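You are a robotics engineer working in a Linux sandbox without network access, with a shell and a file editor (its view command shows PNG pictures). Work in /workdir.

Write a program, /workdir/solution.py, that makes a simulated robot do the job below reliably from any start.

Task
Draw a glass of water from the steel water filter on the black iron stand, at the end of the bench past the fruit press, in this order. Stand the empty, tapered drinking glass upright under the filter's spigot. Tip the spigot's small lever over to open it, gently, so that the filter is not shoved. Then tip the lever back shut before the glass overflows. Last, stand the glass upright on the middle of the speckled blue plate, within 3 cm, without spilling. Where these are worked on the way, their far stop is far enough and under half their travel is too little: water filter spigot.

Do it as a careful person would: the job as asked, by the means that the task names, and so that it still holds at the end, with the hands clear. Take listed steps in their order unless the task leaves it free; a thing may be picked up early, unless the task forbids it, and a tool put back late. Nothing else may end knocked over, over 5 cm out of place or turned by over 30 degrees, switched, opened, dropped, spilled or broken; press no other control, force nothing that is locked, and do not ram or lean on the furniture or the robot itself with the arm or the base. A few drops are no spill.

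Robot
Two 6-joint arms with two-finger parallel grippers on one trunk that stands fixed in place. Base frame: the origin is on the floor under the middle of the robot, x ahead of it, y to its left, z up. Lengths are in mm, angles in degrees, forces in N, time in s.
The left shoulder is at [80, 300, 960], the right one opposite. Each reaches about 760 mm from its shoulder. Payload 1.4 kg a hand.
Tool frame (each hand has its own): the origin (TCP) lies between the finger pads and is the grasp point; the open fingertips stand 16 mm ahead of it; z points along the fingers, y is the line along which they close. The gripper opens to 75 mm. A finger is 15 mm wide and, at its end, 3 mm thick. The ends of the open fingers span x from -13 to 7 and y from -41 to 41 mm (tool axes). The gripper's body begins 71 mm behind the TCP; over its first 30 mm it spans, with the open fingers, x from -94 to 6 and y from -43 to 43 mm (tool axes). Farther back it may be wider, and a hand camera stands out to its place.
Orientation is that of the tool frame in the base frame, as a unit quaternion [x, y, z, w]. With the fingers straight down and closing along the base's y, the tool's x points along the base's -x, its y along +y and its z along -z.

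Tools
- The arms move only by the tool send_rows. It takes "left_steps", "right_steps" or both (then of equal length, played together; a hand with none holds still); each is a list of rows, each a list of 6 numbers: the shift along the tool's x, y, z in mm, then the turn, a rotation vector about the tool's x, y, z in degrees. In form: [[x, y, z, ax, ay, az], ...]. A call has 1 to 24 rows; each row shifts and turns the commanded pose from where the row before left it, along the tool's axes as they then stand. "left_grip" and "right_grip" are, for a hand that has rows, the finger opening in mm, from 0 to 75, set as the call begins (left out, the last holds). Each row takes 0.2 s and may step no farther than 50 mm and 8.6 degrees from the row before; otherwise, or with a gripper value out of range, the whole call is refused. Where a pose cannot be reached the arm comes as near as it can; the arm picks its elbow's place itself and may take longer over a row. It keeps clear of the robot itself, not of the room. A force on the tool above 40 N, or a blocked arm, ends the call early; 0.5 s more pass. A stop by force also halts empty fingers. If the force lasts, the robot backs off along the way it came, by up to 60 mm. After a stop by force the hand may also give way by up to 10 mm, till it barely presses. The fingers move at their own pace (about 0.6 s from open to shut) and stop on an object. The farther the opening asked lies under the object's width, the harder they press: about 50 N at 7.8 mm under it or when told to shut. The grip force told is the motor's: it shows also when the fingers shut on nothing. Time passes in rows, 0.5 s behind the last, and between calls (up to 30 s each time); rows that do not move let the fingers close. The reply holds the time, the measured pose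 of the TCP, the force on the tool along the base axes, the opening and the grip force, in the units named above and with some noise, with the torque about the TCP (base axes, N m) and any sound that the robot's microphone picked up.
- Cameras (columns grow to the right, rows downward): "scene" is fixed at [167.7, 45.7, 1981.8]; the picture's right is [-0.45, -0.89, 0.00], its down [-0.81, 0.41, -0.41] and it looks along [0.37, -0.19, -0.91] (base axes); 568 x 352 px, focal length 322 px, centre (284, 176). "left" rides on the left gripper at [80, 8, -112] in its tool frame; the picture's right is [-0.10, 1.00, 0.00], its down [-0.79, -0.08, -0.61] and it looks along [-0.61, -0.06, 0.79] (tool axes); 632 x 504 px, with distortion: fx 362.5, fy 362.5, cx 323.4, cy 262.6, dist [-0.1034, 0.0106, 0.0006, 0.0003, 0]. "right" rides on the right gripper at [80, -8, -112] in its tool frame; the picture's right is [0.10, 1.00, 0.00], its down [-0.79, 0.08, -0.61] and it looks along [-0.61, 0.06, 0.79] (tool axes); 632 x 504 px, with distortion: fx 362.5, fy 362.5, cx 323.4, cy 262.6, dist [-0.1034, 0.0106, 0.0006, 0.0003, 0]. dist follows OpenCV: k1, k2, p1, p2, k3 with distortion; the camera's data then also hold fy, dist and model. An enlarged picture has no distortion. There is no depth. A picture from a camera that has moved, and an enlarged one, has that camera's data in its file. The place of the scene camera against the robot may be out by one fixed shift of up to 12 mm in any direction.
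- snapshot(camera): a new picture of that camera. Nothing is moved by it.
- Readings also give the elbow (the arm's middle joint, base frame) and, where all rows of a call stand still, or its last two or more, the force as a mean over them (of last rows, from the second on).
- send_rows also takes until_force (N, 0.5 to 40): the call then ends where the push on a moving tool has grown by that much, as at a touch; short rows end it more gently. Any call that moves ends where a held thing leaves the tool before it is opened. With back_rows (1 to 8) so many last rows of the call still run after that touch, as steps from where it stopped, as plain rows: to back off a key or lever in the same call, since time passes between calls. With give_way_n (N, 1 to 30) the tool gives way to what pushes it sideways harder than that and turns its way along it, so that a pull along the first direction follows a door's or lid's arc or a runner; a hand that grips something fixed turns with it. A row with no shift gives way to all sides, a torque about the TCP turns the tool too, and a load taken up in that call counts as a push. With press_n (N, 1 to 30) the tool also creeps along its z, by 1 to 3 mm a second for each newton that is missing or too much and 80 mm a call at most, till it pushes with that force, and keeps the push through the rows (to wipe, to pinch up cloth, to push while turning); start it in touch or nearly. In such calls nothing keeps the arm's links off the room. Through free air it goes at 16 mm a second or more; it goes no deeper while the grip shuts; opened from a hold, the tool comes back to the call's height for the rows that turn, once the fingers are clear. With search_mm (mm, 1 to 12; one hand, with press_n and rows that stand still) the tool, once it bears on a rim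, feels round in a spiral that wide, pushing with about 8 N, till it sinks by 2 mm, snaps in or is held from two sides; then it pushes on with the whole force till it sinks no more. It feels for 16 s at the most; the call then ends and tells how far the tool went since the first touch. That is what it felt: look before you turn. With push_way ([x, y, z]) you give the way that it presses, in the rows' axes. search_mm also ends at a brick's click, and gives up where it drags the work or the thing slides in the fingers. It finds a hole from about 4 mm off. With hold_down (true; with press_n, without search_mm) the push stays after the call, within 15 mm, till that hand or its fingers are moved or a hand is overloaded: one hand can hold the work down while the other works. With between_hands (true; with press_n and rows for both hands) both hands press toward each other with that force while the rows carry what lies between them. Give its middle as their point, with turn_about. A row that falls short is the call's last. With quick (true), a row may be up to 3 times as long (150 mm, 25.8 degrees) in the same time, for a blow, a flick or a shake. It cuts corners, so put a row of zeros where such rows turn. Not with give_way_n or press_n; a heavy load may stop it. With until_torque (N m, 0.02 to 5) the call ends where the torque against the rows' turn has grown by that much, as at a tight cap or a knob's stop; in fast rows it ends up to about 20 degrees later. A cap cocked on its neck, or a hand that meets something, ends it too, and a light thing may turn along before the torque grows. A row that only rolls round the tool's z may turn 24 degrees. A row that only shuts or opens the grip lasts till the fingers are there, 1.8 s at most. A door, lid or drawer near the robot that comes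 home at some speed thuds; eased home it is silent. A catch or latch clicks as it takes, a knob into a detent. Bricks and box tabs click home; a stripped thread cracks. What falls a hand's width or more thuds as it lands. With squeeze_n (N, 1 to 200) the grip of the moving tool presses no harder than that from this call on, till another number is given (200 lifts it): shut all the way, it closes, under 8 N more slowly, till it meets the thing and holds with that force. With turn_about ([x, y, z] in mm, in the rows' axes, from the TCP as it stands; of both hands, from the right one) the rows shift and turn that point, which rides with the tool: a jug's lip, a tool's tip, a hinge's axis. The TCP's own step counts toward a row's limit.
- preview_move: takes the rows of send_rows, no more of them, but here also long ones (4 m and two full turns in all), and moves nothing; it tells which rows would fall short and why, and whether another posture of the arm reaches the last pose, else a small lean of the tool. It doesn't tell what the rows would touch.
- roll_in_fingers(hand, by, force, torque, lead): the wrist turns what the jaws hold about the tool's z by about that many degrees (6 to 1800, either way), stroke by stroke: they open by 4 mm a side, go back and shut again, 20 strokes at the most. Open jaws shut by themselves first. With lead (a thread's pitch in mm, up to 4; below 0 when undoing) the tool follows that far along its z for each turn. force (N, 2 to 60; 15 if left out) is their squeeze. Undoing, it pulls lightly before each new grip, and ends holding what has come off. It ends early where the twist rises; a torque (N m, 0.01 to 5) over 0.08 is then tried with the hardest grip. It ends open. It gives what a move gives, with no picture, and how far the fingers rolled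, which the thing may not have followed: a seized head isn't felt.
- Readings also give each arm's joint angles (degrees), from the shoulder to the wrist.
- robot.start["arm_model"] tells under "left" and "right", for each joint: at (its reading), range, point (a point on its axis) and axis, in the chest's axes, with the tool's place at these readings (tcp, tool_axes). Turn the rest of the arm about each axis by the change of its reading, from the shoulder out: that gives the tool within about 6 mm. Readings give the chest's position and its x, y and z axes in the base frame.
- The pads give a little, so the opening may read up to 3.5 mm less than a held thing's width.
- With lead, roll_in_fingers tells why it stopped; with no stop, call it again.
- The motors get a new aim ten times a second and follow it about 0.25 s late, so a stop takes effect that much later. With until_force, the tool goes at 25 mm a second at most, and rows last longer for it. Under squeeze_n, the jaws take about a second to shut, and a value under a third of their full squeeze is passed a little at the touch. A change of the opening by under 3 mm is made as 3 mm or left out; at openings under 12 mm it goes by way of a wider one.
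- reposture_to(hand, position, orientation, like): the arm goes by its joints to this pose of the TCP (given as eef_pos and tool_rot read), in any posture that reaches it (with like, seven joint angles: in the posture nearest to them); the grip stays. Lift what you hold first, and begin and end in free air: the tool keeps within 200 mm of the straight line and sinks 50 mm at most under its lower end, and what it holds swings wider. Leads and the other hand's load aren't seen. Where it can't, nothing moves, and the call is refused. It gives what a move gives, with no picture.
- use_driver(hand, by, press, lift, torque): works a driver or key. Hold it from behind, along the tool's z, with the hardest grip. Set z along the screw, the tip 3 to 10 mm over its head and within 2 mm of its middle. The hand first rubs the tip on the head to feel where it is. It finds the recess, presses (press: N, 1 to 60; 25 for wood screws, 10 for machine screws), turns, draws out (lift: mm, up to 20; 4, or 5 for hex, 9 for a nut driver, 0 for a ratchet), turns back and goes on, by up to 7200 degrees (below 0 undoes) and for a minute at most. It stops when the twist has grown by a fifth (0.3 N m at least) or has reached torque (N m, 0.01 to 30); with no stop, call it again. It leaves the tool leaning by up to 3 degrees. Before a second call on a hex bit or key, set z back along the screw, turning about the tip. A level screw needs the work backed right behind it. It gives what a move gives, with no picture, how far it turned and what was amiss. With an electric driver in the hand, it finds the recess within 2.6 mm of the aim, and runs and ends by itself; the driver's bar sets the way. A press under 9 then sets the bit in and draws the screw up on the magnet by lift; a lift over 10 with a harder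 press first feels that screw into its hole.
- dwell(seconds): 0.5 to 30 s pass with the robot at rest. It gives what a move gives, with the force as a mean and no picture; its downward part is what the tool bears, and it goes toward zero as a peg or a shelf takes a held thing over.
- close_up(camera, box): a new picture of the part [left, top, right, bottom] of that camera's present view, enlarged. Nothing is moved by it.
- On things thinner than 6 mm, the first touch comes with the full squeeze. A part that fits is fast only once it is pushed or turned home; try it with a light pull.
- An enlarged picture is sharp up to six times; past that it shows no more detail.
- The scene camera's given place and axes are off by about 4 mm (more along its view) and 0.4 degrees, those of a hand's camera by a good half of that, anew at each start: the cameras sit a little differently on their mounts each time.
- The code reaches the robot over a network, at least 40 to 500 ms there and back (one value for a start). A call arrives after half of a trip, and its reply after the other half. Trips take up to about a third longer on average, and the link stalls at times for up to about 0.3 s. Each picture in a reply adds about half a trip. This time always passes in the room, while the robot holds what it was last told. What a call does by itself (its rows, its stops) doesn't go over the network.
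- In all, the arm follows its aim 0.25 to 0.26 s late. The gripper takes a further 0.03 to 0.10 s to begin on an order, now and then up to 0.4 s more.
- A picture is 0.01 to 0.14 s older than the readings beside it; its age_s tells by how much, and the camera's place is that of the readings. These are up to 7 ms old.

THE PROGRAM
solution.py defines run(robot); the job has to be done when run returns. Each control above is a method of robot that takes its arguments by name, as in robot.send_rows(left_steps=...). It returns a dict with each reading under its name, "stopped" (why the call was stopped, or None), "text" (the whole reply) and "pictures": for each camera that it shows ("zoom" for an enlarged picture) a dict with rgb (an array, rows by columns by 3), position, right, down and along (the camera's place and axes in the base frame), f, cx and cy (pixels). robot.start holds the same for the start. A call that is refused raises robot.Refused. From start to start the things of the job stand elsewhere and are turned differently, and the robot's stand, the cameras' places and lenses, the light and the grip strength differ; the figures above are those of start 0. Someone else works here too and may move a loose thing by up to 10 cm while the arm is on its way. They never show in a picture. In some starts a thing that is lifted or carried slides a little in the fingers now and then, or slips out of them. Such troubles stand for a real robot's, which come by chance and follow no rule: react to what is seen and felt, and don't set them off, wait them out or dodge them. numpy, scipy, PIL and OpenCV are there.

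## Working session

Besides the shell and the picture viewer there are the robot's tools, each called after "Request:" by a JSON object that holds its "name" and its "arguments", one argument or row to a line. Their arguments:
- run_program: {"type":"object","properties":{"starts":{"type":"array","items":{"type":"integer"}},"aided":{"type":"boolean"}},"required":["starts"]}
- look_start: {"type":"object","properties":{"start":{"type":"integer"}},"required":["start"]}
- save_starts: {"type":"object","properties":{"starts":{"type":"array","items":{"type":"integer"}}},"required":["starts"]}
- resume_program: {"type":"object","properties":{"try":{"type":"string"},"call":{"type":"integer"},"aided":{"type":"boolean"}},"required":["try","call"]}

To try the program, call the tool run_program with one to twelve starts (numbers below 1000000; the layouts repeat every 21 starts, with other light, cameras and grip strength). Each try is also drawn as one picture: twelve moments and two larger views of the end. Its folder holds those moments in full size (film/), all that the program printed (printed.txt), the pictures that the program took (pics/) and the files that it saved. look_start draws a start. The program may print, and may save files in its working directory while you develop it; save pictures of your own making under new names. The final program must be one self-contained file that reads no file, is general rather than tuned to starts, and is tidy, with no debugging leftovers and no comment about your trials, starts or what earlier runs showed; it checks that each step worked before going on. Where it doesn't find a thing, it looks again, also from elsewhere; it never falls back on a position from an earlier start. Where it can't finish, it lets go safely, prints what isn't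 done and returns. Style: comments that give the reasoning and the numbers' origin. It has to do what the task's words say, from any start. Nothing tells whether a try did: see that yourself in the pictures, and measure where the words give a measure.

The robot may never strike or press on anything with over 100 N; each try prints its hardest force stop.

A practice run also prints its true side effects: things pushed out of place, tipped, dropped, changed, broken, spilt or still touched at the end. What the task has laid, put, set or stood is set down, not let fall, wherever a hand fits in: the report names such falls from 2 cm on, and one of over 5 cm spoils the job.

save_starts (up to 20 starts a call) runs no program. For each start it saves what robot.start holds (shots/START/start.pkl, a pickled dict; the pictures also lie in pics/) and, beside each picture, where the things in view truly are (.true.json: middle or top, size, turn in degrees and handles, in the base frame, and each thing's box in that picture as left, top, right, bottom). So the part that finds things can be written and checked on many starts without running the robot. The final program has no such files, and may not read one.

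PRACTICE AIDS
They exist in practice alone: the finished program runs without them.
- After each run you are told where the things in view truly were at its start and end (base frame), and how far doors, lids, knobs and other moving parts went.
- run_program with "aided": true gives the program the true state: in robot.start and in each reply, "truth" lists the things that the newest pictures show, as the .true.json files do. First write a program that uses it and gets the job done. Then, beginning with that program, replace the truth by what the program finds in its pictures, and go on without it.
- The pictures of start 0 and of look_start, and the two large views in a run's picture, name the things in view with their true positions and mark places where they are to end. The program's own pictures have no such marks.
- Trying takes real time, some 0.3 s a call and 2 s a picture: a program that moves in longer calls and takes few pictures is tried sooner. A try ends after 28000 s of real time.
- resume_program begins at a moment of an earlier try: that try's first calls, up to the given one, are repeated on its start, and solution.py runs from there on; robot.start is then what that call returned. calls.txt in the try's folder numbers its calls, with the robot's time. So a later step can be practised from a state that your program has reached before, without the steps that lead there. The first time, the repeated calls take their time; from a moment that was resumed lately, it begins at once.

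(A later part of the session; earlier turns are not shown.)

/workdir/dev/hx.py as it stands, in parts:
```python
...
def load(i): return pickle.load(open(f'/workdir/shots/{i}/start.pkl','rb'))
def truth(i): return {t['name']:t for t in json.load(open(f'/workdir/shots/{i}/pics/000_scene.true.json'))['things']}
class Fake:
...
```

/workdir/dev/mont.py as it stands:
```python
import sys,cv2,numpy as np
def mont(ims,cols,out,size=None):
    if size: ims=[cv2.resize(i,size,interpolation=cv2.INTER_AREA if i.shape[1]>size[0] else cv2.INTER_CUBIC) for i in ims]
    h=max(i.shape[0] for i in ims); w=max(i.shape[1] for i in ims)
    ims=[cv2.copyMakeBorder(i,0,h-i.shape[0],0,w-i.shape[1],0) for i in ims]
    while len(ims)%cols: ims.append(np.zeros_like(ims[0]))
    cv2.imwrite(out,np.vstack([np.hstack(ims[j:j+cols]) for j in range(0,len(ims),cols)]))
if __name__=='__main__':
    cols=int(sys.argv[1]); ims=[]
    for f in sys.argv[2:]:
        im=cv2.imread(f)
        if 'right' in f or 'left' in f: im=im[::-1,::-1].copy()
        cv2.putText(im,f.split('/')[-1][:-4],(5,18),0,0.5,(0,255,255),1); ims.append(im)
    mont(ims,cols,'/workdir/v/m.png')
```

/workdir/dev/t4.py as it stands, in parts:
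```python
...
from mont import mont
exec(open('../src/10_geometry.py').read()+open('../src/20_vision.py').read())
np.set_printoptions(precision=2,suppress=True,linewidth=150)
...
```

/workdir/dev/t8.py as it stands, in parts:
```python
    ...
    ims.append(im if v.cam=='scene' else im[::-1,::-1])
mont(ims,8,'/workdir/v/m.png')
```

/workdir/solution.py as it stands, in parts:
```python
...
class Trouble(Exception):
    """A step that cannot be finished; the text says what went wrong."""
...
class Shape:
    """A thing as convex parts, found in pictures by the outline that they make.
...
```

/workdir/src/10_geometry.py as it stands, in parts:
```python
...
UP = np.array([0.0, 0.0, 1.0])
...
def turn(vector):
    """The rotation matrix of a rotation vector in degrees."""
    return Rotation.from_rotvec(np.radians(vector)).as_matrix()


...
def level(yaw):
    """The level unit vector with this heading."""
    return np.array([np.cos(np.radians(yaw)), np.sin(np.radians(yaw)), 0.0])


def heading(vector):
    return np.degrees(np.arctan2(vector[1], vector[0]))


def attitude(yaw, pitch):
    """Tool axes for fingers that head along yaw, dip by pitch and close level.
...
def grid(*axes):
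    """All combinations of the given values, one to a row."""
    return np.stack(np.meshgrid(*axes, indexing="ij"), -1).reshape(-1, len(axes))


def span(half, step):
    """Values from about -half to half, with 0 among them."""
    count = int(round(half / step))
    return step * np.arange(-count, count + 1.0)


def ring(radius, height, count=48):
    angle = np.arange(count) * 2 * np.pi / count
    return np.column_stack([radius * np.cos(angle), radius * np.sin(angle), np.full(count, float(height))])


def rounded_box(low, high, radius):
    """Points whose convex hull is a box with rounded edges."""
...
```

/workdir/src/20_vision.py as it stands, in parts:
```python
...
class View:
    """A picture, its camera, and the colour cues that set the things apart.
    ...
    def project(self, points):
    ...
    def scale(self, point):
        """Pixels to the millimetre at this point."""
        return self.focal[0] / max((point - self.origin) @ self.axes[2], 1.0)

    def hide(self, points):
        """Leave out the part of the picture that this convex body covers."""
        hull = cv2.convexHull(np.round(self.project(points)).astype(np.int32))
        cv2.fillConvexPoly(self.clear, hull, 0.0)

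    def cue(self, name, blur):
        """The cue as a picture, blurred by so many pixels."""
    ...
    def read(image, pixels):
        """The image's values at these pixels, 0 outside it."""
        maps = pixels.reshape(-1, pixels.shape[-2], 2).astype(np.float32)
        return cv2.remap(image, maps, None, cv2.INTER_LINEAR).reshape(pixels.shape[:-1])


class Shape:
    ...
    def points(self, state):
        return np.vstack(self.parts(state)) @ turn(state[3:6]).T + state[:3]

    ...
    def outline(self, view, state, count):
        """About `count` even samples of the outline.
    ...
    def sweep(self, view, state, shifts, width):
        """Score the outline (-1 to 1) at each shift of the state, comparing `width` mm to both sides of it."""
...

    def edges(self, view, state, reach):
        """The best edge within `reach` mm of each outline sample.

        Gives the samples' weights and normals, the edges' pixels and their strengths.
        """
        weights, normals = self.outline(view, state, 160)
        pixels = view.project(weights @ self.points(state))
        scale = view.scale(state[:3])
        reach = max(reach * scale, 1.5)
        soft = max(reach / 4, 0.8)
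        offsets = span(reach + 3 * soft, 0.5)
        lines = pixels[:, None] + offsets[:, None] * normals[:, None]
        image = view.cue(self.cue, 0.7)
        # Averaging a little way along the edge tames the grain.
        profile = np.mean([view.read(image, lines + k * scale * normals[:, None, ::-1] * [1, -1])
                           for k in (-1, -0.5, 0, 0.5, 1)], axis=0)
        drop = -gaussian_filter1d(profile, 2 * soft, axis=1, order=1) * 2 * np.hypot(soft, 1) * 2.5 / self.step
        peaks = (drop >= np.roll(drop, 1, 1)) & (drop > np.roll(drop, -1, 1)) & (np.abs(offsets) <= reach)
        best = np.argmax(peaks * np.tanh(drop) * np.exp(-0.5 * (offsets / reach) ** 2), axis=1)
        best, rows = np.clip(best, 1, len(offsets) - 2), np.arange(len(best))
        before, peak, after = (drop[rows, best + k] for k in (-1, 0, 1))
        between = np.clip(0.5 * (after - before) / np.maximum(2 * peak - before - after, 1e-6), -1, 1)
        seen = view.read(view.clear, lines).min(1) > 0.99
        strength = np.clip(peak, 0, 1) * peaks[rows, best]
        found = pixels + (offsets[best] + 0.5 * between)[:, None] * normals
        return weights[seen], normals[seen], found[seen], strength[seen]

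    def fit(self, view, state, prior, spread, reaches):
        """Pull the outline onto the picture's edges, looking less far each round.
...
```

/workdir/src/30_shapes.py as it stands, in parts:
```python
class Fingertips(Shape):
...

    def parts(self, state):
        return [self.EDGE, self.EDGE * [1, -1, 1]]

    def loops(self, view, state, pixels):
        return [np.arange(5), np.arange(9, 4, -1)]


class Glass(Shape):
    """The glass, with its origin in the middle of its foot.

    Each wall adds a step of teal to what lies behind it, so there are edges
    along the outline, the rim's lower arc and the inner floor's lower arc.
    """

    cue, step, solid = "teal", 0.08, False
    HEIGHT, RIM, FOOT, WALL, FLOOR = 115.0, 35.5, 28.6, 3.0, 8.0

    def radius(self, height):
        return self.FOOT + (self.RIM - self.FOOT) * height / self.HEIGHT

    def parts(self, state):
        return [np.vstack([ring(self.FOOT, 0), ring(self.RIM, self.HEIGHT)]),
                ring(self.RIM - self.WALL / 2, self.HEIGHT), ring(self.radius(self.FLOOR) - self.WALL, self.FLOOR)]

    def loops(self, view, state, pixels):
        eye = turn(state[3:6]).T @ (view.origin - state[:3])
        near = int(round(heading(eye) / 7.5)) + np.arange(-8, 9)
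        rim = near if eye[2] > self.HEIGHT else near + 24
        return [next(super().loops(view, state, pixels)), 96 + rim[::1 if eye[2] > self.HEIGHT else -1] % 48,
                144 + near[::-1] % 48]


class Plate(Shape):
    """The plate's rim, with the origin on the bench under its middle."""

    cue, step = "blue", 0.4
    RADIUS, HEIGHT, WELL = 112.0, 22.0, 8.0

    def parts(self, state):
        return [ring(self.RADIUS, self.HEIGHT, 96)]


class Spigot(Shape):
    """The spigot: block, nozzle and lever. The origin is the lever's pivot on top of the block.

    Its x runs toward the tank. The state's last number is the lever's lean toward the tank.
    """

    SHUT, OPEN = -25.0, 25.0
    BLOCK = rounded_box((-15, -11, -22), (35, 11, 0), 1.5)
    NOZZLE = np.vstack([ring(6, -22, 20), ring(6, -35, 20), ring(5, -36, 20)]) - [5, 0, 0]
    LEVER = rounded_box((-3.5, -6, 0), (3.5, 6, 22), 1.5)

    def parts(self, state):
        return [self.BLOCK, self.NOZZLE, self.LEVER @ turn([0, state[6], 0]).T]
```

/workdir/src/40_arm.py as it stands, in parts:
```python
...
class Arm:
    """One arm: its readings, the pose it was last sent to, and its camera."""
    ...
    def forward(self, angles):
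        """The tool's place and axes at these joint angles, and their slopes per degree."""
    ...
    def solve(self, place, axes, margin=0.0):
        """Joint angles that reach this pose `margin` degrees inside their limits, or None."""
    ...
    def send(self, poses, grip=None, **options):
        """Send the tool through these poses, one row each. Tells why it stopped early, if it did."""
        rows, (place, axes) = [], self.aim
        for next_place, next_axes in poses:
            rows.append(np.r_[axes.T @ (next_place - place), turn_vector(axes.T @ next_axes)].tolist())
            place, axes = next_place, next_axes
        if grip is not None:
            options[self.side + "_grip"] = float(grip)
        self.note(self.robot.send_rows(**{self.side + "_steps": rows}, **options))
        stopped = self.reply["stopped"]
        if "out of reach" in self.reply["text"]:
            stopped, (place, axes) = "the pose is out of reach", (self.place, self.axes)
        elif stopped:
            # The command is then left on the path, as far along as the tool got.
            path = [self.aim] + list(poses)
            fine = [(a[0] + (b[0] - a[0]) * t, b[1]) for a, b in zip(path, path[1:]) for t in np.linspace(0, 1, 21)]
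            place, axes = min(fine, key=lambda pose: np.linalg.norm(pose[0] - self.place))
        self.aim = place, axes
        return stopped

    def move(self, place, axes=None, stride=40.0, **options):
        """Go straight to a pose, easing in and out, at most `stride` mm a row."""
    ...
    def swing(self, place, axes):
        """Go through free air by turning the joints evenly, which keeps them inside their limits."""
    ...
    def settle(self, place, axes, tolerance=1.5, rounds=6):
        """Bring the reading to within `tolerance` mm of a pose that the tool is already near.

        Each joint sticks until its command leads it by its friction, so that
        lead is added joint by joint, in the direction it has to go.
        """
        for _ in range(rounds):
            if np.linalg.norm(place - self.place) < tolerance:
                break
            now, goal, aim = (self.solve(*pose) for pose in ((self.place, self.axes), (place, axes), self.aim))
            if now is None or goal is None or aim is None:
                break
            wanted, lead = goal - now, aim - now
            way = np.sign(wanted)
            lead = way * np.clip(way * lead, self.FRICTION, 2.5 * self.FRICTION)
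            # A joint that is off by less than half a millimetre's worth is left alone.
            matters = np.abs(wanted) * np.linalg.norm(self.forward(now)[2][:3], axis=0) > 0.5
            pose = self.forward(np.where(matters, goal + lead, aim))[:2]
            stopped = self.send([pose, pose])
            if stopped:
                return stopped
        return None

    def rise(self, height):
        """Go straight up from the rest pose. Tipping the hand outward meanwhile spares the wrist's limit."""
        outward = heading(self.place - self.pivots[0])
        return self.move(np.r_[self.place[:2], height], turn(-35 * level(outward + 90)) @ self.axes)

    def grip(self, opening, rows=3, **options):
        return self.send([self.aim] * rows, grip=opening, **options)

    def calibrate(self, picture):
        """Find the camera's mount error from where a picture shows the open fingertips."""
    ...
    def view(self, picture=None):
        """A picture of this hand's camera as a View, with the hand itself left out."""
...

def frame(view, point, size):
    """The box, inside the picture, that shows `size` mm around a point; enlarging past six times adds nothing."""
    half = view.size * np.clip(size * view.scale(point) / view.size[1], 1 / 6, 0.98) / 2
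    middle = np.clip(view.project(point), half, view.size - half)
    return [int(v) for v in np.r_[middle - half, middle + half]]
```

```bash
cd /workdir; python - <<'E'
p='src/30_shapes.py'; s=open(p).read()
a=s.index("    BLOCK = rounded_box"); b=s.index("    def parts",a)
s=s[:a]+'''    HEIGHT = 196.0  # of the pivot over the bench, given by the stand
    BLOCK = rounded_box((-15, -12, -22.5), (35, 12, -0.5), 1.6)
    NOZZLE = np.vstack([ring(6, -22, 20), ring(6, -35.5, 20), ring(5, -36.5, 20)]) - [3.3, 0, 0]
    LEVER = rounded_box((-3, -6, 0), (3, 6, 22), 2.3)

'''+s[b:]
open(p,'w').write(s)
p='src/20_vision.py'; s=open(p).read()
a=s.index("    def edges(")
s=s[:a]+'''    def search(self, view, state, half, pitch, count):
        """The `count` best (score, state) on the level plane within `half` (x, y) of the state.

        The plane is swept in tiles, because the outline changes with the angle it is seen from.
        """
        cell = grid(span(60, pitch), span(60, pitch), [0.0])
        places, scores = [np.zeros((0, 3))], [np.zeros(0)]
        for tile in state[:3] + grid(span(half[0], 120), span(half[1], 120), [0.0]):
            pixel = view.project(tile + cell)
            if (tile - view.origin) @ view.axes[2] > 100 and ((pixel > 0) & (pixel < view.size)).all(1).any():
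                places.append(tile + cell)
                scores.append(self.sweep(view, np.r_[tile, state[3:]], cell, 0.8 * pitch))
        places, scores, best = np.vstack(places), np.concatenate(scores), []
        while len(best) < count and scores.max(initial=0) > 0:
            k = np.argmax(scores)
            best.append((scores[k], np.r_[places[k], state[3:]]))
            scores[np.linalg.norm(places - places[k], axis=1) < 40] = 0
        return best

'''+s[a:]
open(p,'w').write(s)
E
cd dev; cat > t9.py <<'E'
from hx import *
import time
for i in range(40):
    T=truth(i); v=View(load(i)['pictures']['scene']); o=f'{i:2d}'
    P=np.array(T['dinner plate']['centre']); P[2]=910
    G=np.array(T['drinking glass']['centre']); G[2]=910
    S=np.array(T['spot under the filter spigot']['top'])+[10,0,196]
    t=time.time()
    b=Plate().search(v,np.array([560,0,910,0,0,0.]),(240,600),8,2)
    st,q=Plate().fit(v,b[0][1],b[0][1],[30,30,40,0,0,0],(12,8,5,3))
    o+=f' P {b[0][0]:.2f} {b[1][0]:.2f} {st[:3]-P} {q:.2f}'
    z=st[2]
    b=Glass().search(v,np.array([560,0,z,0,0,0.]),(240,600),4,12)
    k=[j for j,(s,x) in enumerate(b) if np.linalg.norm((x[:3]-G)[:2])<30]
    o+=f' | G rank {k} '+(f'{b[k[0]][0]:.2f} {b[k[0]][1][:2]-G[:2]}' if k else '')+f' other {[(round(float(s),2),x[:2].astype(int).tolist()) for j,(s,x) in enumerate(b) if j not in k][:1]}'
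    b=Spigot().search(v,np.array([560,0,z+196,0,0,0.,-25]),(240,600),3,12)
    k=[j for j,(s,x) in enumerate(b) if np.linalg.norm((x[:3]-S)[:2])<30]
    o+=f' | S rank {k} '+(f'{b[k[0]][0]:.2f} {b[k[0]][1][:2]-S[:2]}' if k else '')+f' other {[(round(float(s),2)) for j,(s,x) in enumerate(b) if j not in k][:1]}'
    print(o,round(time.time()-t,1))
E
python t9.py
```

```text
 0 P 0.92 0.26 [  1.   -8.7 -15.8] 1.00 | G rank [0] 0.72 [  7. -12.] other [(0.66, [604, 428])] | S rank [0] 0.86 [  9. -18.] other [0.73] 0.7
 1 P 0.92 0.20 [ 0.9 -7.7  1.5] 0.98 | G rank [1] 0.52 [ 0. -9.] other [(0.59, [496, 164])] | S rank [0] 0.94 [ 3. -6.] other [0.54] 0.5
 2 P 0.97 0.29 [-8.6  0.6 -8.3] 1.00 | G rank [0] 0.67 [-4. -1.] other [(0.62, [588, 448])] | S rank [0] 0.99 [ 0. -3.] other [0.68] 0.7
 3 P 0.97 0.23 [ 4.8 -0.3  4.5] 1.00 | G rank [0] 0.82 [ 7. -8.] other [(0.66, [504, 148])] | S rank [0] 0.96 [ 9. -7.] other [0.59] 0.5
 4 P 0.88 0.25 [  6.6  -0.1 -10.9] 0.97 | G rank []  other [(0.66, [612, 476])] | S rank [0] 0.99 [ 9. -9.] other [0.81] 0.7
 5 P 0.95 0.29 [  0.2  -3.8 -11.1] 1.00 | G rank [0] 0.73 [-7. -8.] other [(0.62, [524, 232])] | S rank [0] 0.95 [-3. -9.] other [0.61] 0.6
 6 P 0.94 0.23 [-4.9 -2.6 -8.7] 1.00 | G rank [3] 0.39 [-2. -4.] other [(0.59, [596, 400])] | S rank [0] 0.96 [ 0. -6.] other [0.65] 0.7
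 7 P 0.97 0.29 [0.5 3.7 0.2] 1.00 | G rank [1] 0.60 [6. 1.] other [(0.63, [596, 292])] | S rank [0] 0.96 [6. 3.] other [0.68] 0.7
 8 P 0.94 0.27 [-13.9  -3.   -0.4] 0.96 | G rank [0] 0.56 [-14.  -7.] other [(0.45, [504, 28])] | S rank [0] 0.94 [-9. -6.] other [0.7] 0.6
 9 P 0.94 0.27 [ 0.2 -6.8 -6.4] 0.96 | G rank [0] 0.66 [ 5. -4.] other [(0.5, [600, 468])] | S rank [0] 0.98 [  6. -12.] other [0.69] 0.8
10 P 0.96 0.25 [ -2.1   7.6 -11.6] 0.99 | G rank [1] 0.61 [2. 7.] other [(0.65, [600, 516])] | S rank [0] 0.98 [0. 3.] other [0.73] 0.7
11 P 0.95 0.21 [-1.8  1.7 -2.9] 1.00 | G rank [1] 0.62 [-1. -2.] other [(0.64, [500, 196])] | S rank [0] 0.99 [ 0. -3.] other [0.72] 0.5
12 P 0.94 0.26 [ 4.7  1.4 -2.8] 1.00 | G rank [0] 0.70 [11. -1.] other [(0.63, [604, 476])] | S rank [0] 0.82 [ 6. -3.] other [0.68] 0.7
13 P 0.95 0.21 [-18.6  -4.9   2. ] 1.00 | G rank [4] 0.36 [-21.  -4.] other [(0.46, [548, -112])] | S rank [0] 0.99 [-15.  -6.] other [0.67] 0.6
14 P 0.96 0.25 [  8.8 -10.5  -4.5] 1.00 | G rank [0] 0.68 [ 14. -14.] other [(0.63, [608, 436])] | S rank [0] 0.83 [ 12. -18.] other [0.78] 0.8
15 P 0.94 0.23 [  0.4 -11.7 -13.8] 1.00 | G rank [2] 0.66 [  0. -19.] other [(0.69, [504, 180])] | S rank [0] 0.94 [  3. -18.] other [0.72] 0.7
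16 P 0.96 0.21 [ -1.6   0.4 -12.6] 1.00 | G rank [0] 0.59 [-1. -6.] other [(0.39, [492, -48])] | S rank [0] 0.94 [ 0. -6.] other [0.78] 0.6
17 P 0.94 0.23 [-2.5 -2.5 -5.2] 1.00 | G rank []  other [(0.47, [544, -20])] | S rank [0] 0.98 [ 4. -9.] other [0.83] 0.7
18 P 0.94 0.24 [-10.2   4.  -13.6] 1.00 | G rank [0] 0.66 [-13.  -5.] other [(0.5, [488, 296])] | S rank [0] 0.98 [-6. -3.] other [0.62] 0.6
19 P 0.94 0.22 [  2.5   7.2 -12.8] 1.00 | G rank [0] 0.71 [ 3. -2.] other [(0.68, [608, 264])] | S rank [0] 0.84 [6. 0.] other [0.72] 0.7
20 P 0.96 0.34 [ 5.8  3.4 -4.4] 0.99 | G rank [1] 0.67 [12.  1.] other [(0.71, [608, 276])] | S rank [1] 0.80 [9. 0.] other [0.85] 0.7
21 P 0.95 0.32 [ 6.6 10.7  5.5] 1.00 | G rank [1] 0.56 [ 7. 12.] other [(0.58, [608, 444])] | S rank [0] 0.96 [6. 9.] other [0.66] 0.7
22 P 0.94 0.25 [10.9  3.5 -0.2] 1.00 | G rank [1] 0.71 [16. -1.] other [(0.73, [612, 272])] | S rank [0] 0.85 [15.  0.] other [0.7] 0.7
23 P 0.96 0.26 [ 5.8  1.2 -6.4] 1.00 | G rank [0] 0.66 [ 8. -1.] other [(0.64, [608, 452])] | S rank [0] 0.85 [ 9. -6.] other [0.76] 0.7
24 P 0.96 0.21 [ 9.8 -5.1 -5.9] 1.00 | G rank [0] 0.60 [11. -8.] other [(0.52, [612, 240])] | S rank [0] 0.98 [12. -7.] other [0.65] 0.6
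25 P 0.90 0.30 [-9.7  1.3 -5.1] 0.97 | G rank [1] 0.57 [-6.  3.] other [(0.75, [592, 480])] | S rank [0] 0.98 [-6. -3.] other [0.77] 0.6
26 P 0.97 0.25 [ 9.2 -1.1 -0.5] 1.00 | G rank [0] 0.73 [13. -8.] other [(0.58, [636, 328])] | S rank [0] 0.86 [12. -6.] other [0.7] 0.7
27 P 0.94 0.24 [ 2.6 -1.  -5.8] 1.00 | G rank [0] 0.64 [ 6. -4.] other [(0.6, [608, 404])] | S rank [0] 0.86 [ 3. -6.] other [0.77] 0.7
28 P 0.96 0.23 [ 5.7 -3.3 -2.8] 1.00 | G rank [0] 0.67 [ 6. -7.] other [(0.47, [460, -48])] | S rank [0] 0.98 [ 9. -6.] other [0.63] 0.6
29 P 0.94 0.22 [ 2.3  6.8 -6.8] 1.00 | G rank [0] 0.61 [-2. -3.] other [(0.57, [836, 504])] | S rank [0] 0.97 [6. 0.] other [0.8] 0.6
30 P 0.91 0.23 [-0.8 -2.5  0.1] 0.96 | G rank [1] 0.50 [5. 0.] other [(0.57, [600, 476])] | S rank [0] 0.98 [ 3. -6.] other [0.68] 0.7
31 P 0.95 0.22 [ 6.1 -6.7 -2.3] 0.96 | G rank [1] 0.61 [10. -9.] other [(0.66, [604, 500])] | S rank [0] 0.85 [ 12. -12.] other [0.65] 0.6
32 P 0.95 0.25 [ 9.8 10.1 -3.8] 1.00 | G rank []  other [(0.69, [616, 292])] | S rank [0] 0.98 [12.  9.] other [0.61] 0.5
33 P 0.90 0.28 [-4.5 -8.   1.5] 0.99 | G rank [0] 0.60 [ -5. -13.] other [(0.4, [504, 76])] | S rank [0] 0.96 [ -3. -18.] other [0.59] 0.5
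34 P 0.95 0.22 [-0.4  5.   0.4] 0.99 | G rank [0] 0.63 [-5.  0.] other [(0.43, [796, -120])] | S rank [0] 0.98 [0. 3.] other [0.65] 0.5
35 P 0.95 0.22 [ 8.   2.7 -6.8] 0.97 | G rank []  other [(0.42, [348, -272])] | S rank [0] 0.99 [ 9. -3.] other [0.78] 0.6
36 P 0.94 0.25 [-1.5 -0.9 -7.7] 1.00 | G rank [1] 0.66 [ 0. -7.] other [(0.67, [504, 192])] | S rank [0] 0.94 [ 3. -6.] other [0.76] 0.7
37 P 0.96 0.26 [5.3 0.5 1.7] 1.00 | G rank [0] 0.65 [11. -2.] other [(0.59, [604, 408])] | S rank [0] 0.97 [ 9. -3.] other [0.72] 0.7
38 P 0.89 0.25 [-0.1 -6.8  2.1] 0.94 | G rank [0] 0.68 [ -9. -12.] other [(0.4, [440, 48])] | S rank [0] 0.99 [ -2. -18.] other [0.85] 0.5
39 P 0.94 0.28 [ 0.4 -0.3 -5.6] 0.96 | G rank [1] 0.53 [-9. -5.] other [(0.55, [608, 376])] | S rank [0] 0.96 [-3. -6.] other [0.85] 0.6
```

```bash
cd /workdir/dev; cat > t10.py <<'E'
from hx import *
ims=[]
for i in (4,17,32,35,6,13,30,1):
    T=truth(i); v=View(load(i)['pictures']['scene'])
    G=np.array(T['drinking glass']['centre']); c=v.project(G).astype(int)
    im=v.rgb[:,:,::-1].astype('uint8'); cu=cv2.applyColorMap(np.clip((v.cue('teal',0.6)+0.55)/0.8*255,0,255).astype('uint8'),cv2.COLORMAP_TURBO)
    o=[]
    for a in (im,cu):
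        a=cv2.copyMakeBorder(a,40,40,40,40,0)[c[1]:c[1]+80,c[0]:c[0]+80]
        o.append(cv2.resize(a,None,fx=3,fy=3,interpolation=cv2.INTER_CUBIC))
    a=np.vstack(o); cv2.putText(a,str(i),(5,18),0,0.6,(0,255,255),1); ims.append(a)
mont(ims,8,'/workdir/v/m.png')
E
python t10.py
```

```text
(no output)
```

View /workdir/v/m.png

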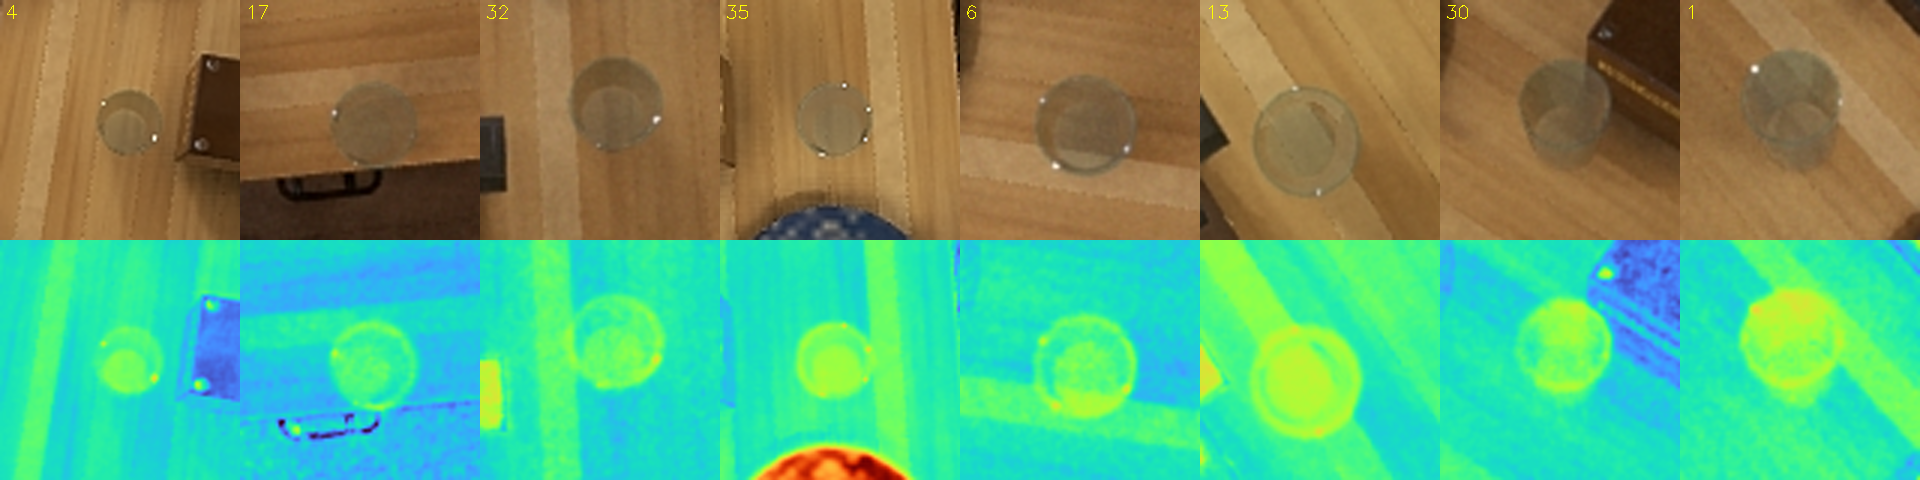

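```bash
cd /workdir; python - <<'E'
p='src/30_shapes.py'; s=open(p).read()
a=s.index("        eye = turn(state[3:6]).T"); b=s.index("class Plate")
s=s[:a]+'''        outline = next(super().loops(view, state, pixels))
        eye = turn(state[3:6]).T @ (view.origin - state[:3])
        if eye[2] > 1.5 * np.hypot(*eye[:2]):  # from steeply above, the arcs merge with the outline
            return [outline]
        near = int(round(heading(eye) / 7.5)) + np.arange(-8, 9)
        rim = near if eye[2] > self.HEIGHT else near[::-1] + 24
        return [outline, 96 + rim % 48, 144 + near[::-1] % 48]


'''+s[b:]
s=s.replace("RADIUS, HEIGHT, WELL = 112.0","RADIUS, HEIGHT, WELL = 112.5")
open(p,'w').write(s)
E
cd dev; cat > t9.py <<'E'
from hx import *
rows=[]
for i in range(40):
    T=truth(i); v=View(load(i)['pictures']['scene']); o=f'{i:2d}'
    G=np.array(T['drinking glass']['centre']); G[2]=910
    b=Plate().search(v,np.array([560,0,910,0,0,0.]),(240,600),8,2)
    st,q=Plate().fit(v,b[0][1],b[0][1],[30,30,40,0,0,0],(12,8,5,3))
    b=Glass().search(v,np.array([560,0,st[2],0,0,0.]),(240,600),4,8)
    for j,(s,x) in enumerate(b):
        g=Glass(); w,n=g.outline(v,x,60); px=v.project(w@g.points(x)); c=px.mean(0); sc=v.scale(x[:3])
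        inner=np.vstack([c+(px-c)*k for k in (0.2,0.45,0.7,0.85)]); outer=px+n*6*sc
        f=[np.median(v.read(v.cue(k,0.6),inner))-np.median(v.read(v.cue(k,0.6),outer)) for k in('teal','blue','dark')]
        sp=[np.diff(np.percentile(v.read(v.cue(k,0.6),inner),[15,85]))[0] for k in('teal','blue','dark')]
        ok=np.linalg.norm((x[:3]-G)[:2])<30
        rows.append([i,j,ok,s,*f,*sp,*x[:2]])
R=np.array(rows); np.set_printoptions(precision=2)
t=R[R[:,2]==1]; print(len(t),'ranks',t[:,1]); print(t[:,3:10].min(0),t[:,3:10].max(0),sep='\n')
f=R[(R[:,2]==0)]; lo,hi=t[:,4:10].min(0)-0.05,t[:,4:10].max(0)+0.1
m=((f[:,4:10]>lo)&(f[:,4:10]<hi)).all(1); f=f[m]; print(f[np.argsort(-f[:,3])][:14])
print(t[np.argsort(t[:,3])][:8])
E
python t9.py
```

```text
38 ranks [0. 1. 0. 0. 0. 4. 0. 0. 0. 0. 0. 0. 2. 0. 0. 0. 3. 0. 0. 0. 0. 0. 0. 0. 2. 0. 0. 0. 0. 0. 1. 0. 0. 4. 0. 0. 0. 0.]
[0.46 0.07 0.15 0.04 0.04 0.06 0.05]
[0.93 0.23 0.46 0.23 0.09 0.19 0.25]
[[ 15.     4.     0.     0.54   0.06   0.14   0.2    0.13   0.29   0.31 416.   -20.  ]
 [ 18.     3.     0.     0.54   0.04   0.1    0.2    0.1    0.23   0.31 596.   104.  ]
 [ 24.     2.     0.     0.54   0.06   0.16   0.22   0.12   0.27   0.35 448.   -88.  ]
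 [ 38.     5.     0.     0.51   0.08   0.2    0.17   0.12   0.26   0.35 524.   -16.  ]
 [ 10.     4.     0.     0.49   0.11   0.29   0.09   0.11   0.26   0.33 588.   148.  ]
 [ 22.     4.     0.     0.48   0.07   0.15   0.23   0.14   0.29   0.31 428.   -12.  ]
 [ 30.     7.     0.     0.44   0.05   0.13   0.18   0.12   0.27   0.34 568.   208.  ]
 [ 21.     6.     0.     0.42   0.06   0.17   0.19   0.1    0.25   0.34 440.    92.  ]
 [ 39.     7.     0.     0.38   0.09   0.15   0.06   0.02   0.03   0.18 376.    -8.  ]]
[[  17.      3.      1.      0.46    0.09    0.15    0.09    0.04    0.06    0.05  340.   -268.  ]
 [  35.      4.      1.      0.46    0.08    0.2     0.13    0.04    0.07    0.06  552.   -100.  ]
 [   6.      4.      1.      0.48    0.07    0.17    0.23    0.04    0.1     0.1   516.   -184.  ]
 [  13.      2.      1.      0.5     0.08    0.18    0.12    0.05    0.09    0.08  468.   -356.  ]
 [   1.      1.      1.      0.57    0.09    0.2     0.18    0.06    0.11    0.09  536.   -252.  ]
 [  30.      0.      1.      0.59    0.1     0.21    0.19    0.05    0.13    0.14  612.    -76.  ]
 [  39.      0.      1.      0.63    0.1     0.2     0.06    0.05    0.1     0.11  464.   -400.  ]
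 [   8.      0.      1.      0.64    0.11    0.22    0.15    0.07    0.12    0.16  452.   -288.  ]]
```

```bash
cd /workdir/dev; cat > t9.py <<'E'
from hx import *
import itertools
np.set_printoptions(precision=2)
D=[]
for i in range(40):
    T=truth(i); v=View(load(i)['pictures']['scene'])
    G=np.array(T['drinking glass']['centre']); G[2]=910
    b=Plate().search(v,np.array([560,0,910,0,0,0.]),(240,600),8,2)
    st,q=Plate().fit(v,b[0][1],b[0][1],[30,30,40,0,0,0],(12,8,5,3))
    v.hide(Plate().points(st)); D.append((v,G,st[2]))
def clear(v,x):
    g=Glass(); w,n=g.outline(v,x,60); px=v.project(w@g.points(x)); c=px.mean(0); sc=v.scale(x[:3])
    inner=np.vstack([c+(px-c)*k for k in (0.2,0.45,0.7,0.85)]); outer=px+n*6*sc
    f=[np.median(v.read(v.cue(k,0.6),inner))-np.median(v.read(v.cue(k,0.6),outer)) for k in('teal','blue','dark')]
    sp=np.diff(np.percentile(v.read(v.cue('blue',0.6),inner),[15,85]))[0]
    return 0.03<f[0]<0.35 and 0.08<f[1]<0.6 and -0.05<f[2]<0.4 and sp<0.25
for cue,step,pitch,wf in [('teal',.08,4,.8),('teal',.05,4,1.2),('teal',.05,3,1),('blue',.12,4,.8),('blue',.12,4,1.3),('blue',.12,4,1.8),('teal',.05,4,1.8)]:
    class GG(Glass):
        def sweep(s,v,st,sh,w): return super().sweep(v,st,sh,pitch*wf)
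    GG.cue=cue; GG.step=step; rk=[];ts=[];fs=[];ok2=[]
    for v,G,z in D:
        b=GG().search(v,np.array([560,0,z,0,0,0.]),(240,600),pitch,12)
        ok=[np.linalg.norm((x[:3]-G)[:2])<30 for s,x in b]
        rk.append(ok.index(True) if any(ok) else 99); ts.append(b[rk[-1]][0] if any(ok) else 0)
        fs.append(max([s for (s,x),o in zip(b,ok) if not o and clear(v,x)],default=0)); ok2.append(any(ok) and clear(v,b[rk[-1]][1]))
    print(cue,step,pitch,wf,sorted(rk)[-6:],np.sort(ts)[:5],np.sort(fs)[-5:],sum(ok2),np.sort(np.array(ts)-fs)[:3])
E
python t9.py
```

```text
teal 0.08 4 0.8 [1, 1, 1, 2, 4, 6] [0.4  0.41 0.46 0.46 0.48] [0.55 0.57 0.61 0.62 0.63] 40 [-0.02  0.    0.07]
teal 0.05 4 1.2 [0, 1, 1, 1, 2, 4] [0.55 0.6  0.65 0.65 0.66] [0.66 0.7  0.72 0.72 0.73] 40 [-0.07 -0.01  0.08]
teal 0.05 3 1 [0, 1, 1, 1, 2, 2] [0.54 0.59 0.62 0.62 0.63] [0.59 0.64 0.67 0.71 0.72] 40 [0.03 0.05 0.1 ]
blue 0.12 4 0.8 [0, 0, 2, 2, 3, 7] [0.46 0.47 0.5  0.5  0.61] [0.55 0.68 0.69 0.72 0.73] 40 [-0.03  0.13  0.15]
blue 0.12 4 1.3 [0, 0, 1, 1, 4, 6] [0.5  0.51 0.56 0.58 0.7 ] [0.65 0.73 0.73 0.75 0.77] 40 [-0.09  0.07  0.14]
blue 0.12 4 1.8 [1, 1, 2, 2, 3, 4] [0.55 0.58 0.63 0.64 0.75] [0.71 0.78 0.78 0.79 0.83] 40 [-0.09  0.01  0.02]
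teal 0.05 4 1.8 [0, 1, 1, 1, 2, 6] [0.56 0.7  0.71 0.71 0.74] [0.74 0.75 0.76 0.8  0.89] 40 [-0.15  0.    0.06]
```

```bash
cd /workdir/dev; cat > t11.py <<'E'
from hx import *
R=Arm(Fake(load(0)),'right'); print(R.limits.tolist(), R.pivots)
for i in range(21):
    T=truth(i); print(i,T['drinking glass']['centre'][:2],T['dinner plate']['centre'][:2],end='; ')
print()
def q(G,yaw,back,h,p):
    a=R.solve(G-level(yaw)*back+UP*h,attitude(yaw,p),3); return a
for x in (330,360,400,440,480,560,640):
    o=[]
    for y in (-550,-450,-350,-260,-150,-50):
        G=np.array([x,y,910.]); rad=heading(G-R.pivots[0]); r='   ---    '
        for off in (0,-15,-30,-45,-60,-75):
            A=[q(G,rad+off,*k) for k in((110,150,52),(60,60,27),(0,60,27))]
            if all(a is not None for a in A) and min(a[1] for a in A)>-25: r=f'{off:3d} {A[0][1]:4.0f} {A[1][1]:3.0f}'; break
        o.append(r)
    print(x,' | '.join(o))
E
python t11.py; grep -h -o "[^.]*leant[^.]*\." /workdir/runs/*/printed.txt | head -3; python - <<'E'
import pickle,glob
for f in glob.glob('/workdir/runs/*/log.pkl'):
    for e in pickle.load(open(f,'rb')):
        try: l=e[1]
        except: continue
        if isinstance(l,dict) and ('leant' in l.get('text','') or l.get('stopped')): print(f,l['stopped'],'|',[x for x in l['text'].split('\n') if not x.startswith(('left_','right_','time','chest','right joints','left joints'))])
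E
```

```text
[[-148.0, 173.0], [-88.0, 118.0], [2.0, 175.0], [-88.0, 88.0], [2.0, 178.0], [-118.0, 118.0]] [[  60.  -300.   919.1]
 [  80.  -300.   960. ]
 [ 116.4 -300.  1221.5]
 [ 349.4 -300.1 1124.7]
 [ 389.  -300.1 1050.8]
 [ 349.6 -300.4 1015.4]]
0 [553.0, -144.0] [520.0, 86.0]; 1 [536.0, -243.0] [501.0, -8.0]; 2 [532.0, -91.0] [493.0, 119.0]; 3 [449.0, -472.0] [513.0, -56.0]; 4 [586.0, -147.0] [594.0, 163.0]; 5 [559.0, -404.0] [608.0, 39.0]; 6 [518.0, -180.0] [563.0, 47.0]; 7 [522.0, -313.0] [528.0, -37.0]; 8 [470.0, -281.0] [567.0, 79.0]; 9 [607.0, -76.0] [568.0, 173.0]; 10 [474.0, -187.0] [566.0, 214.0]; 11 [537.0, -266.0] [509.0, -24.0]; 12 [601.0, -103.0] [528.0, 141.0]; 13 [485.0, -352.0] [516.0, -48.0]; 14 [542.0, -98.0] [560.0, 92.0]; 15 [488.0, -257.0] [499.0, 5.0]; 16 [613.0, -290.0] [541.0, 7.0]; 17 [345.0, -260.0] [516.0, 56.0]; 18 [473.0, -395.0] [597.0, 34.0]; 19 [541.0, -426.0] [499.0, -32.0]; 20 [488.0, -261.0] [505.0, -21.0]; 
330 -30  -14 -20 | -45  -11 -14 |    ---     |    ---     | -45  -11 -14 | -30  -14 -20
360 -15  -18 -24 | -45   -7 -11 |    ---     |    ---     | -45   -7 -11 | -15  -18 -24
400   0  -14 -19 | -30  -13 -19 | -45   -6  -9 | -45   -6 -10 | -30  -13 -19 |   0  -14 -19
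440   0   -8 -11 |   0  -17 -23 | -30  -11 -17 | -30  -11 -17 |   0  -17 -23 |   0   -8 -11
480   0   -0  -3 |   0   -9 -13 |   0  -14 -19 |   0  -15 -19 |   0   -9 -13 |   0   -0  -3
560   0   16  12 |   0    7   4 |   0    3  -0 |   0    3  -0 |   0    7   4 |   0   16  12
640   0   37  26 |   0   26  20 |   0   21  16 |   0   21  16 |   0   26  20 |   0   37  26
/workdir/runs/006_start0/log.pkl stopped in row 10 (right hand): the force on the tool changed by as much as was asked; the commanded pose now lies on the row's line, as far along as the tool got | ["stopped in row 10 (right hand): the force on the tool changed by as much as was asked; the commanded pose now lies on the row's line, as far along as the tool got"]
/workdir/runs/009_start17/log.pkl None | ['the right forearm leant on something, up to 16 N']
/workdir/runs/009_start17/log.pkl None | ['the right forearm leant on something, up to 21 N']
/workdir/runs/009_start17/log.pkl None | ['the right forearm leant on something, up to 21 N']
/workdir/runs/009_start17/log.pkl None | ['the right forearm leant on something, up to 21 N']
/workdir/runs/009_start17/log.pkl None | ['the right forearm leant on something, up to 21 N']
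/workdir/runs/009_start17/log.pkl None | ['the right forearm leant on something, up to 21 N']
/workdir/runs/009_start17/log.pkl None | ['the right forearm leant on something, up to 21 N']
/workdir/runs/009_start17/log.pkl None | ['the right forearm leant on something, up to 26 N']
/workdir/runs/009_start17/log.pkl None | ['the right forearm leant on something, up to 28 N']
/workdir/runs/009_start17/log.pkl None | ['the right forearm leant on something, up to 29 N']
/workdir/runs/009_start17/log.pkl None | ['the right forearm leant on something, up to 20 N']
/workdir/runs/009_start17/log.pkl None | ["right hand out of reach, approached as far as the arm can: row 1 (row 1: the arm would meet the robot's body; short by 6.0 mm and 1.0 degrees)", 'the right forearm leant on something, up to 18 N']
/workdir/runs/009_start17/log.pkl None | ['the right forearm leant on something, up to 22 N']
/workdir/runs/009_start17/log.pkl None | ['the right forearm leant on something, up to 13 N']
```

```bash
cd /workdir/dev; cat > t11.py <<'E'
from hx import *
R=Arm(Fake(load(0)),'right')
for G in ([345,-260,910.],[335,-330,910.]):
  G=np.array(G); rad=heading(G-R.pivots[0])
  for off in (0,-20,-30,-40,-50,-60,-70):
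    yaw=rad+off; o=[]
    for back,h,p in((110,150,52),(80,160,60),(60,60,27),(0,60,27)):
        a=R.solve(G-level(yaw)*back+UP*h,attitude(yaw,p),0); o.append(str(None if a is None else np.round(a).astype(int)))
    print(off,*o)
E
python t11.py
```

```text
0 [  8 -42 117  67  90   0] [  8 -28 107  71  90   0] [  8 -63 158  22  90   0] [  8 -42 154   4  90   0]
-20 [ 35 -34 113  73 117  40] [ 22 -24 104  74 106  30] [ 38 -50 154  25 133  28] [ 23 -37 151   7 120  17]
-30 [ 42 -27 109  78 123  58] [ 27 -20 101  78 112  45] [ 45 -37 147  33 145  47] [ 28 -31 148  12 133  28]
-40 [ 45 -18 103  85 127  74] [ 31 -14  97  83 116  59] [ 48 -23 138  47 151  69] [ 31 -24 142  21 143  42]
-50 None None [ 49  -9 127  64 153  92] [ 34 -15 134  35 150  60]
-60 None None [ 48   3 116  79 151 111] [ 34  -5 124  54 153  82]
-70 None None None [ 34   5 114  73 152 104]
0 [ -6 -44 118  69  90   0] [ -6 -30 108  72  90   0] [ -6 -67 158  26  90   0] [ -6 -46 155   7  90   0]
-20 [ 23 -36 114  75 118  42] [  9 -26 105  76 107  31] [ 27 -53 154  29 135  31] [  9 -40 152  10 121  18]
-30 [ 30 -28 110  81 124  60] [ 14 -22 102  79 113  46] [ 33 -39 147  37 147  51] [ 15 -34 149  14 134  29]
-40 [ 33 -20 104  87 127  76] [ 18 -16  98  84 117  61] [ 36 -24 138  51 152  74] [ 19 -26 143  24 144  44]
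-50 None None [ 37 -10 128  68 153  96] [ 21 -17 135  38 150  63]
-60 None None [ 36   2 118  82 151 115] [ 21  -7 125  57 153  85]
-70 None None None [ 21   4 116  75 152 106]
```

```bash
cd /workdir; python - <<'E'
p='src/40_arm.py'; s=open(p).read()
old=s[s.index("            wanted, lead = goal - now, aim - now"):s.index("            # A joint that is off by less")]
new='''            # In free air the lead cannot be larger than this: the rest is sag, or was lost count of at a stop.
            wanted, lead = goal - now, np.clip(aim - now, -2.5 * self.FRICTION, 2.5 * self.FRICTION)
            aim = now + lead
            self.aim = self.forward(aim)[:2]
            way = np.sign(wanted)
            lead = way * np.maximum(way * lead, self.FRICTION)
'''
s=s.replace(old,new)
s=s.replace('''        stopped = self.reply["stopped"]
''','''        stopped = self.reply["stopped"]
''')
a=s.index("def frame(view")
s=s[:a]+'''class Overhead:
    """The scene camera."""

    def __init__(self, robot):
        self.robot, self.whole = robot, View(robot.start["pictures"]["scene"])

    def look(self, point=None, size=None):
        if point is None:
            return View(self.robot.snapshot(camera="scene")["pictures"]["scene"])
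        return View(self.robot.close_up(camera="scene", box=frame(self.whole, point, size))["pictures"]["zoom"])


'''+s[a:]
open(p,'w').write(s)

p='src/30_shapes.py'; s=open(p).read()
s=s.replace('''    cue, step, solid = "teal", 0.08, False
''','''    cue, step, solid, middle, size = "teal", 0.06, False, 57.0, 140.0
''').replace('''    cue, step = "blue", 0.4
''','''    cue, step, middle, size = "blue", 0.4, 15.0, 240.0
''').replace('''    SHUT, OPEN = -25.0, 25.0
''','''    middle, size = -7.0, 65.0
    SHUT, OPEN = -25.0, 25.0
''').replace('''        return [outline, 96 + rim % 48, 144 + near[::-1] % 48]
''','''        return [outline, 96 + rim % 48, 144 + near[::-1] % 48]

    def plausible(self, view, state):
        """Unlike a mug or a full jar, the glass only tints and dims the bench a little, and evenly."""
        weights, normals = self.outline(view, state, 60)
        edge = view.project(weights @ self.points(state))
        inner = np.vstack([edge + (edge.mean(0) - edge) * share for share in (0.15, 0.3, 0.55, 0.8)])
        outer = edge + 6 * view.scale(state[:3]) * normals
        teal, blue, dark = (np.median(view.read(view.cue(cue, 0.6), inner)) - np.median(view.read(view.cue(cue, 0.6), outer))
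                            for cue in ("teal", "blue", "dark"))
        spread = np.ptp(np.percentile(view.read(view.cue("blue", 0.6), inner), [15, 85]))
        return 0.03 < teal < 0.35 and 0.08 < blue < 0.6 and -0.05 < dark < 0.4 and spread < 0.25
''')
open(p,'w').write(s)
E
cat > src/50_finding.py <<'E'
# ---------------------------------------------------------------- finding things

def sight(camera, shape, guess, slack, spread):
    """Measure, in an enlarged picture, a thing that lies within `slack` mm of the guess.

    `spread` is that of Shape.fit. Gives the state and the share of the outline that was seen.
    """
    view = camera.look(guess[:3] + shape.middle * UP, shape.size + 2 * slack)
    return measure(view, shape, guess, slack, spread)


def measure(view, shape, guess, slack, spread):
    pitch = max(shape.size / 50, 1.5)
    depth = span(slack, 3 * pitch) if spread[2] else [0.0]
    shifts = grid(span(slack, pitch), span(slack, pitch), depth) @ (view.axes if spread[2] else np.eye(3))
    state = np.array(guess, float)
    state[:3] += shifts[np.argmax(shape.sweep(view, state, shifts, 0.7 * pitch))]
    return shape.fit(view, state, guess, spread, pitch * np.array([1.8, 1.5, 1.1, 0.7, 0.5, 0.35]))


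E
cat > src/60_job.py <<'E'
# ---------------------------------------------------------------- the job

class Job:
    GRASP, PITCH = 60.0, 27.0
    CARRY = 20.0
    LANE = 135.0

    def __init__(self, robot):
        self.robot, self.overhead = robot, Overhead(robot)
        self.hand, self.watcher = Arm(robot, "right"), Arm(robot, "left")
        self.plate = self.spigot = self.glass = None

    def survey(self):
        view = self.overhead.whole
        bench = np.array([560, 0, 910, 0, 0, 0.0])
        guess = Plate().search(view, bench, (240, 600), 8, 1)[0][1]
        self.plate, _ = Plate().fit(view, guess, guess, [30, 30, 40, 0, 0, 0], (12, 8, 5, 3))
        bench[2] = self.plate[2]
        view.hide(Plate().points(self.plate))
        for _, guess in Spigot().search(view, np.r_[bench + [0, 0, Spigot.HEIGHT, 0, 0, 0], Spigot.SHUT], (240, 600), 3, 5):
            self.spigot, share = sight(self.overhead, Spigot(), guess, 12, [10, 10, 10, 0, 0, 10, 0])
            if share > 0.75:
                break
        for _, guess in Glass().search(view, bench, (240, 600), 3, 8):
            if Glass().plausible(view, guess):
                self.glass, share = sight(self.overhead, Glass(), guess, 12, [10, 10, 0, 0, 0, 0])
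                if share > 0.5:
                    break

    def radial(self, place):
        return heading(place - self.hand.pivots[0])

    def beside(self, yaw, back, height, pitch):
        lean = turn(self.glass[3:6])
        return self.glass[:3] + lean @ (height * UP - back * level(yaw)), lean @ attitude(yaw, pitch)

    def approach_turn(self):
        """How far to turn the approach from straight out."""
        radial = self.radial(self.glass[:3])
        for offset in range(0, -51, -10):
            angles = [self.hand.solve(*self.beside(radial + offset, back, self.GRASP, self.PITCH)) for back in (60, 0)]
            if all(a is not None and a[1] > -22 for a in angles):
                break
        return offset

    def overlook(self):
        hand = self.hand
        yaw = self.radial(self.glass[:3]) + max(self.approach_turn(), -35)
        hand.swing(*self.beside(yaw, 110, 150, 52))
        view = hand.look()
        for _, guess in Glass().search(view, self.glass, (120, 120), 5, 3):
            state, share = sight(hand, Glass(), guess, 25, [30, 30, 30, 3, 3, 0])
            if share > 0.6:
                moved, self.glass = np.linalg.norm((state - self.glass)[:2]), state
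                return moved
        raise Trouble("no glass")

    def pick(self):
        hand = self.hand
        while self.overlook() > 40:
            pass
        yaw = self.radial(self.glass[:3]) + self.approach_turn()
        for back in (65, 32, 0):
            pose = self.beside(yaw, back, self.GRASP, self.PITCH)
            hand.move(*pose, stride=25 if back > 60 else 10)
            hand.settle(*pose, tolerance=4 if back > 60 else 2)
            self.glass, share = sight(hand, Glass(), self.glass, 15, [20, 20, 20, 2, 2, 0])
        hand.grip(0, squeeze_n=40, rows=6)
        self.yaw, self.axes = yaw, hand.axes
        self.hold = hand.axes.T @ (self.glass[:3] - hand.place)
        self.plumb = hand.axes.T @ turn(self.glass[3:6]) @ UP

    def holding(self, foot, yaw):
        axes = turn((yaw - self.yaw) * UP) @ self.axes
        return foot - axes @ self.hold, axes

    def check_hold(self):
        hand = self.hand
        up = hand.axes @ self.plumb
        guess = np.r_[hand.place + hand.axes @ self.hold, np.degrees(np.cross(UP, up))]
        state, share = sight(hand, Glass(), guess, 15, [20, 20, 20, 5, 5, 0])
        self.hold = hand.axes.T @ (state[:3] - hand.place)

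    def carry(self, foot, yaw=None, stride=20):
        pose = self.holding(foot, self.radial(foot) if yaw is None else yaw)
        stopped = self.hand.move(*pose, stride=stride)
        self.hand.settle(*pose, tolerance=4)
        self.check_hold()

    def set_down(self):
        hand = self.hand
        for _ in range(2):
            stopped = hand.move(hand.aim[0] - 40 * UP, stride=5, until_force=5)
        hand.grip(75)
        self.glass = np.r_[hand.place + hand.axes @ self.hold, np.degrees(np.cross(UP, hand.axes @ self.plumb))]
        hand.move(hand.place - 70 * level(heading(hand.axes[:, 2])) + 5 * UP, stride=12)

    def stand_under_spigot(self):
        hand = self.hand
        self.pick()
        foot = self.glass[:3] + self.CARRY * UP
        self.carry(foot, self.yaw, 8)
        lane = self.spigot[0] - self.LANE
        if foot[0] > lane + 10:
            self.carry(foot - level(self.yaw) * (foot[0] - lane) / level(self.yaw)[0], self.yaw)
        yaw = self.radial(self.spigot[:3])
        self.carry(np.r_[self.spigot[:2], foot[2]] - self.LANE * level(yaw), yaw)
        lean = np.degrees(np.cross(UP, hand.axes @ self.plumb))
        guess = np.r_[self.spigot[:2], self.glass[2] + Spigot.HEIGHT, lean[:2], self.spigot[5:]]
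        self.spigot, share = sight(hand, Spigot(), guess, 35, [30, 30, 30, 1.5, 1.5, 3, 0])
        spot = self.spigot[:3] + turn(self.spigot[3:6]) @ [-6, 0, -Spigot.HEIGHT]
        self.carry(spot + self.CARRY * UP, yaw, 12)
        self.set_down()

E
cat > dev/logger.py <<'E'

import pickle, traceback, time as _time
np.set_printoptions(precision=1,suppress=True,linewidth=200)
class Logged:
    def __init__(s,r): s._r=r; s.start=r.start; s.Refused=r.Refused; s.log=[('start',r.start)]; s.tag=''; s.fits=[]
    def __getattr__(s,n):
        f=getattr(s._r,n)
        def g(**k):
            o=f(**k); s.log.append((s.tag or n,dict(o,call=n,args=k))); return o
        return g
def true(l,name):
    t=[t for t in l.get('truth',[]) if t['name']==name]
    return t[0] if t else None
_run=run; _measure=measure
def measure(view,shape,guess,slack,spread,*a,**k):
    st,q=_measure(view,shape,guess,slack,spread,*a,**k); l=_R.log[-1][1]; n=type(shape).__name__; tr=''
    t=true(l,{'Glass':'drinking glass','Plate':'dinner plate','Spigot':'water filter spigot'}.get(n,''))
    if t:
        p=np.array(t['pivot']) if n=='Spigot' else np.r_[t['centre'][:2],t['foot_top_z'][0]]
        tr=f"true {p} {t.get('tilt',t.get('now'))} err {st[:3]-p}"
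    print(f"  [{len(_R.log)-1}] {l['args'].get('camera')} {n} {st} q {q:.2f} {tr}")
    _R.fits.append((len(_R.log)-1,n,st,q))
    return st,q
def run(robot):
    global _R
    _R=Logged(robot)
    try: _run(_R)
    finally: pickle.dump(_R.log,open('log.pkl','wb')); pickle.dump(_R.fits,open('fits.pkl','wb'))
E
cat > dev/e6.py <<'E'
def run(robot):
    job=Job(robot); job.hand.calibrate(robot.start['pictures']['right'])
    job.survey(); job.hand.rise(1090); job.stand_under_spigot()
    sight(job.hand,Glass(),job.glass,15,[20,20,20,2,2,0]); job.hand.look()
E
cat src/[1-9]*.py dev/e6.py dev/logger.py > solution.py
```

```text
(no output)
```

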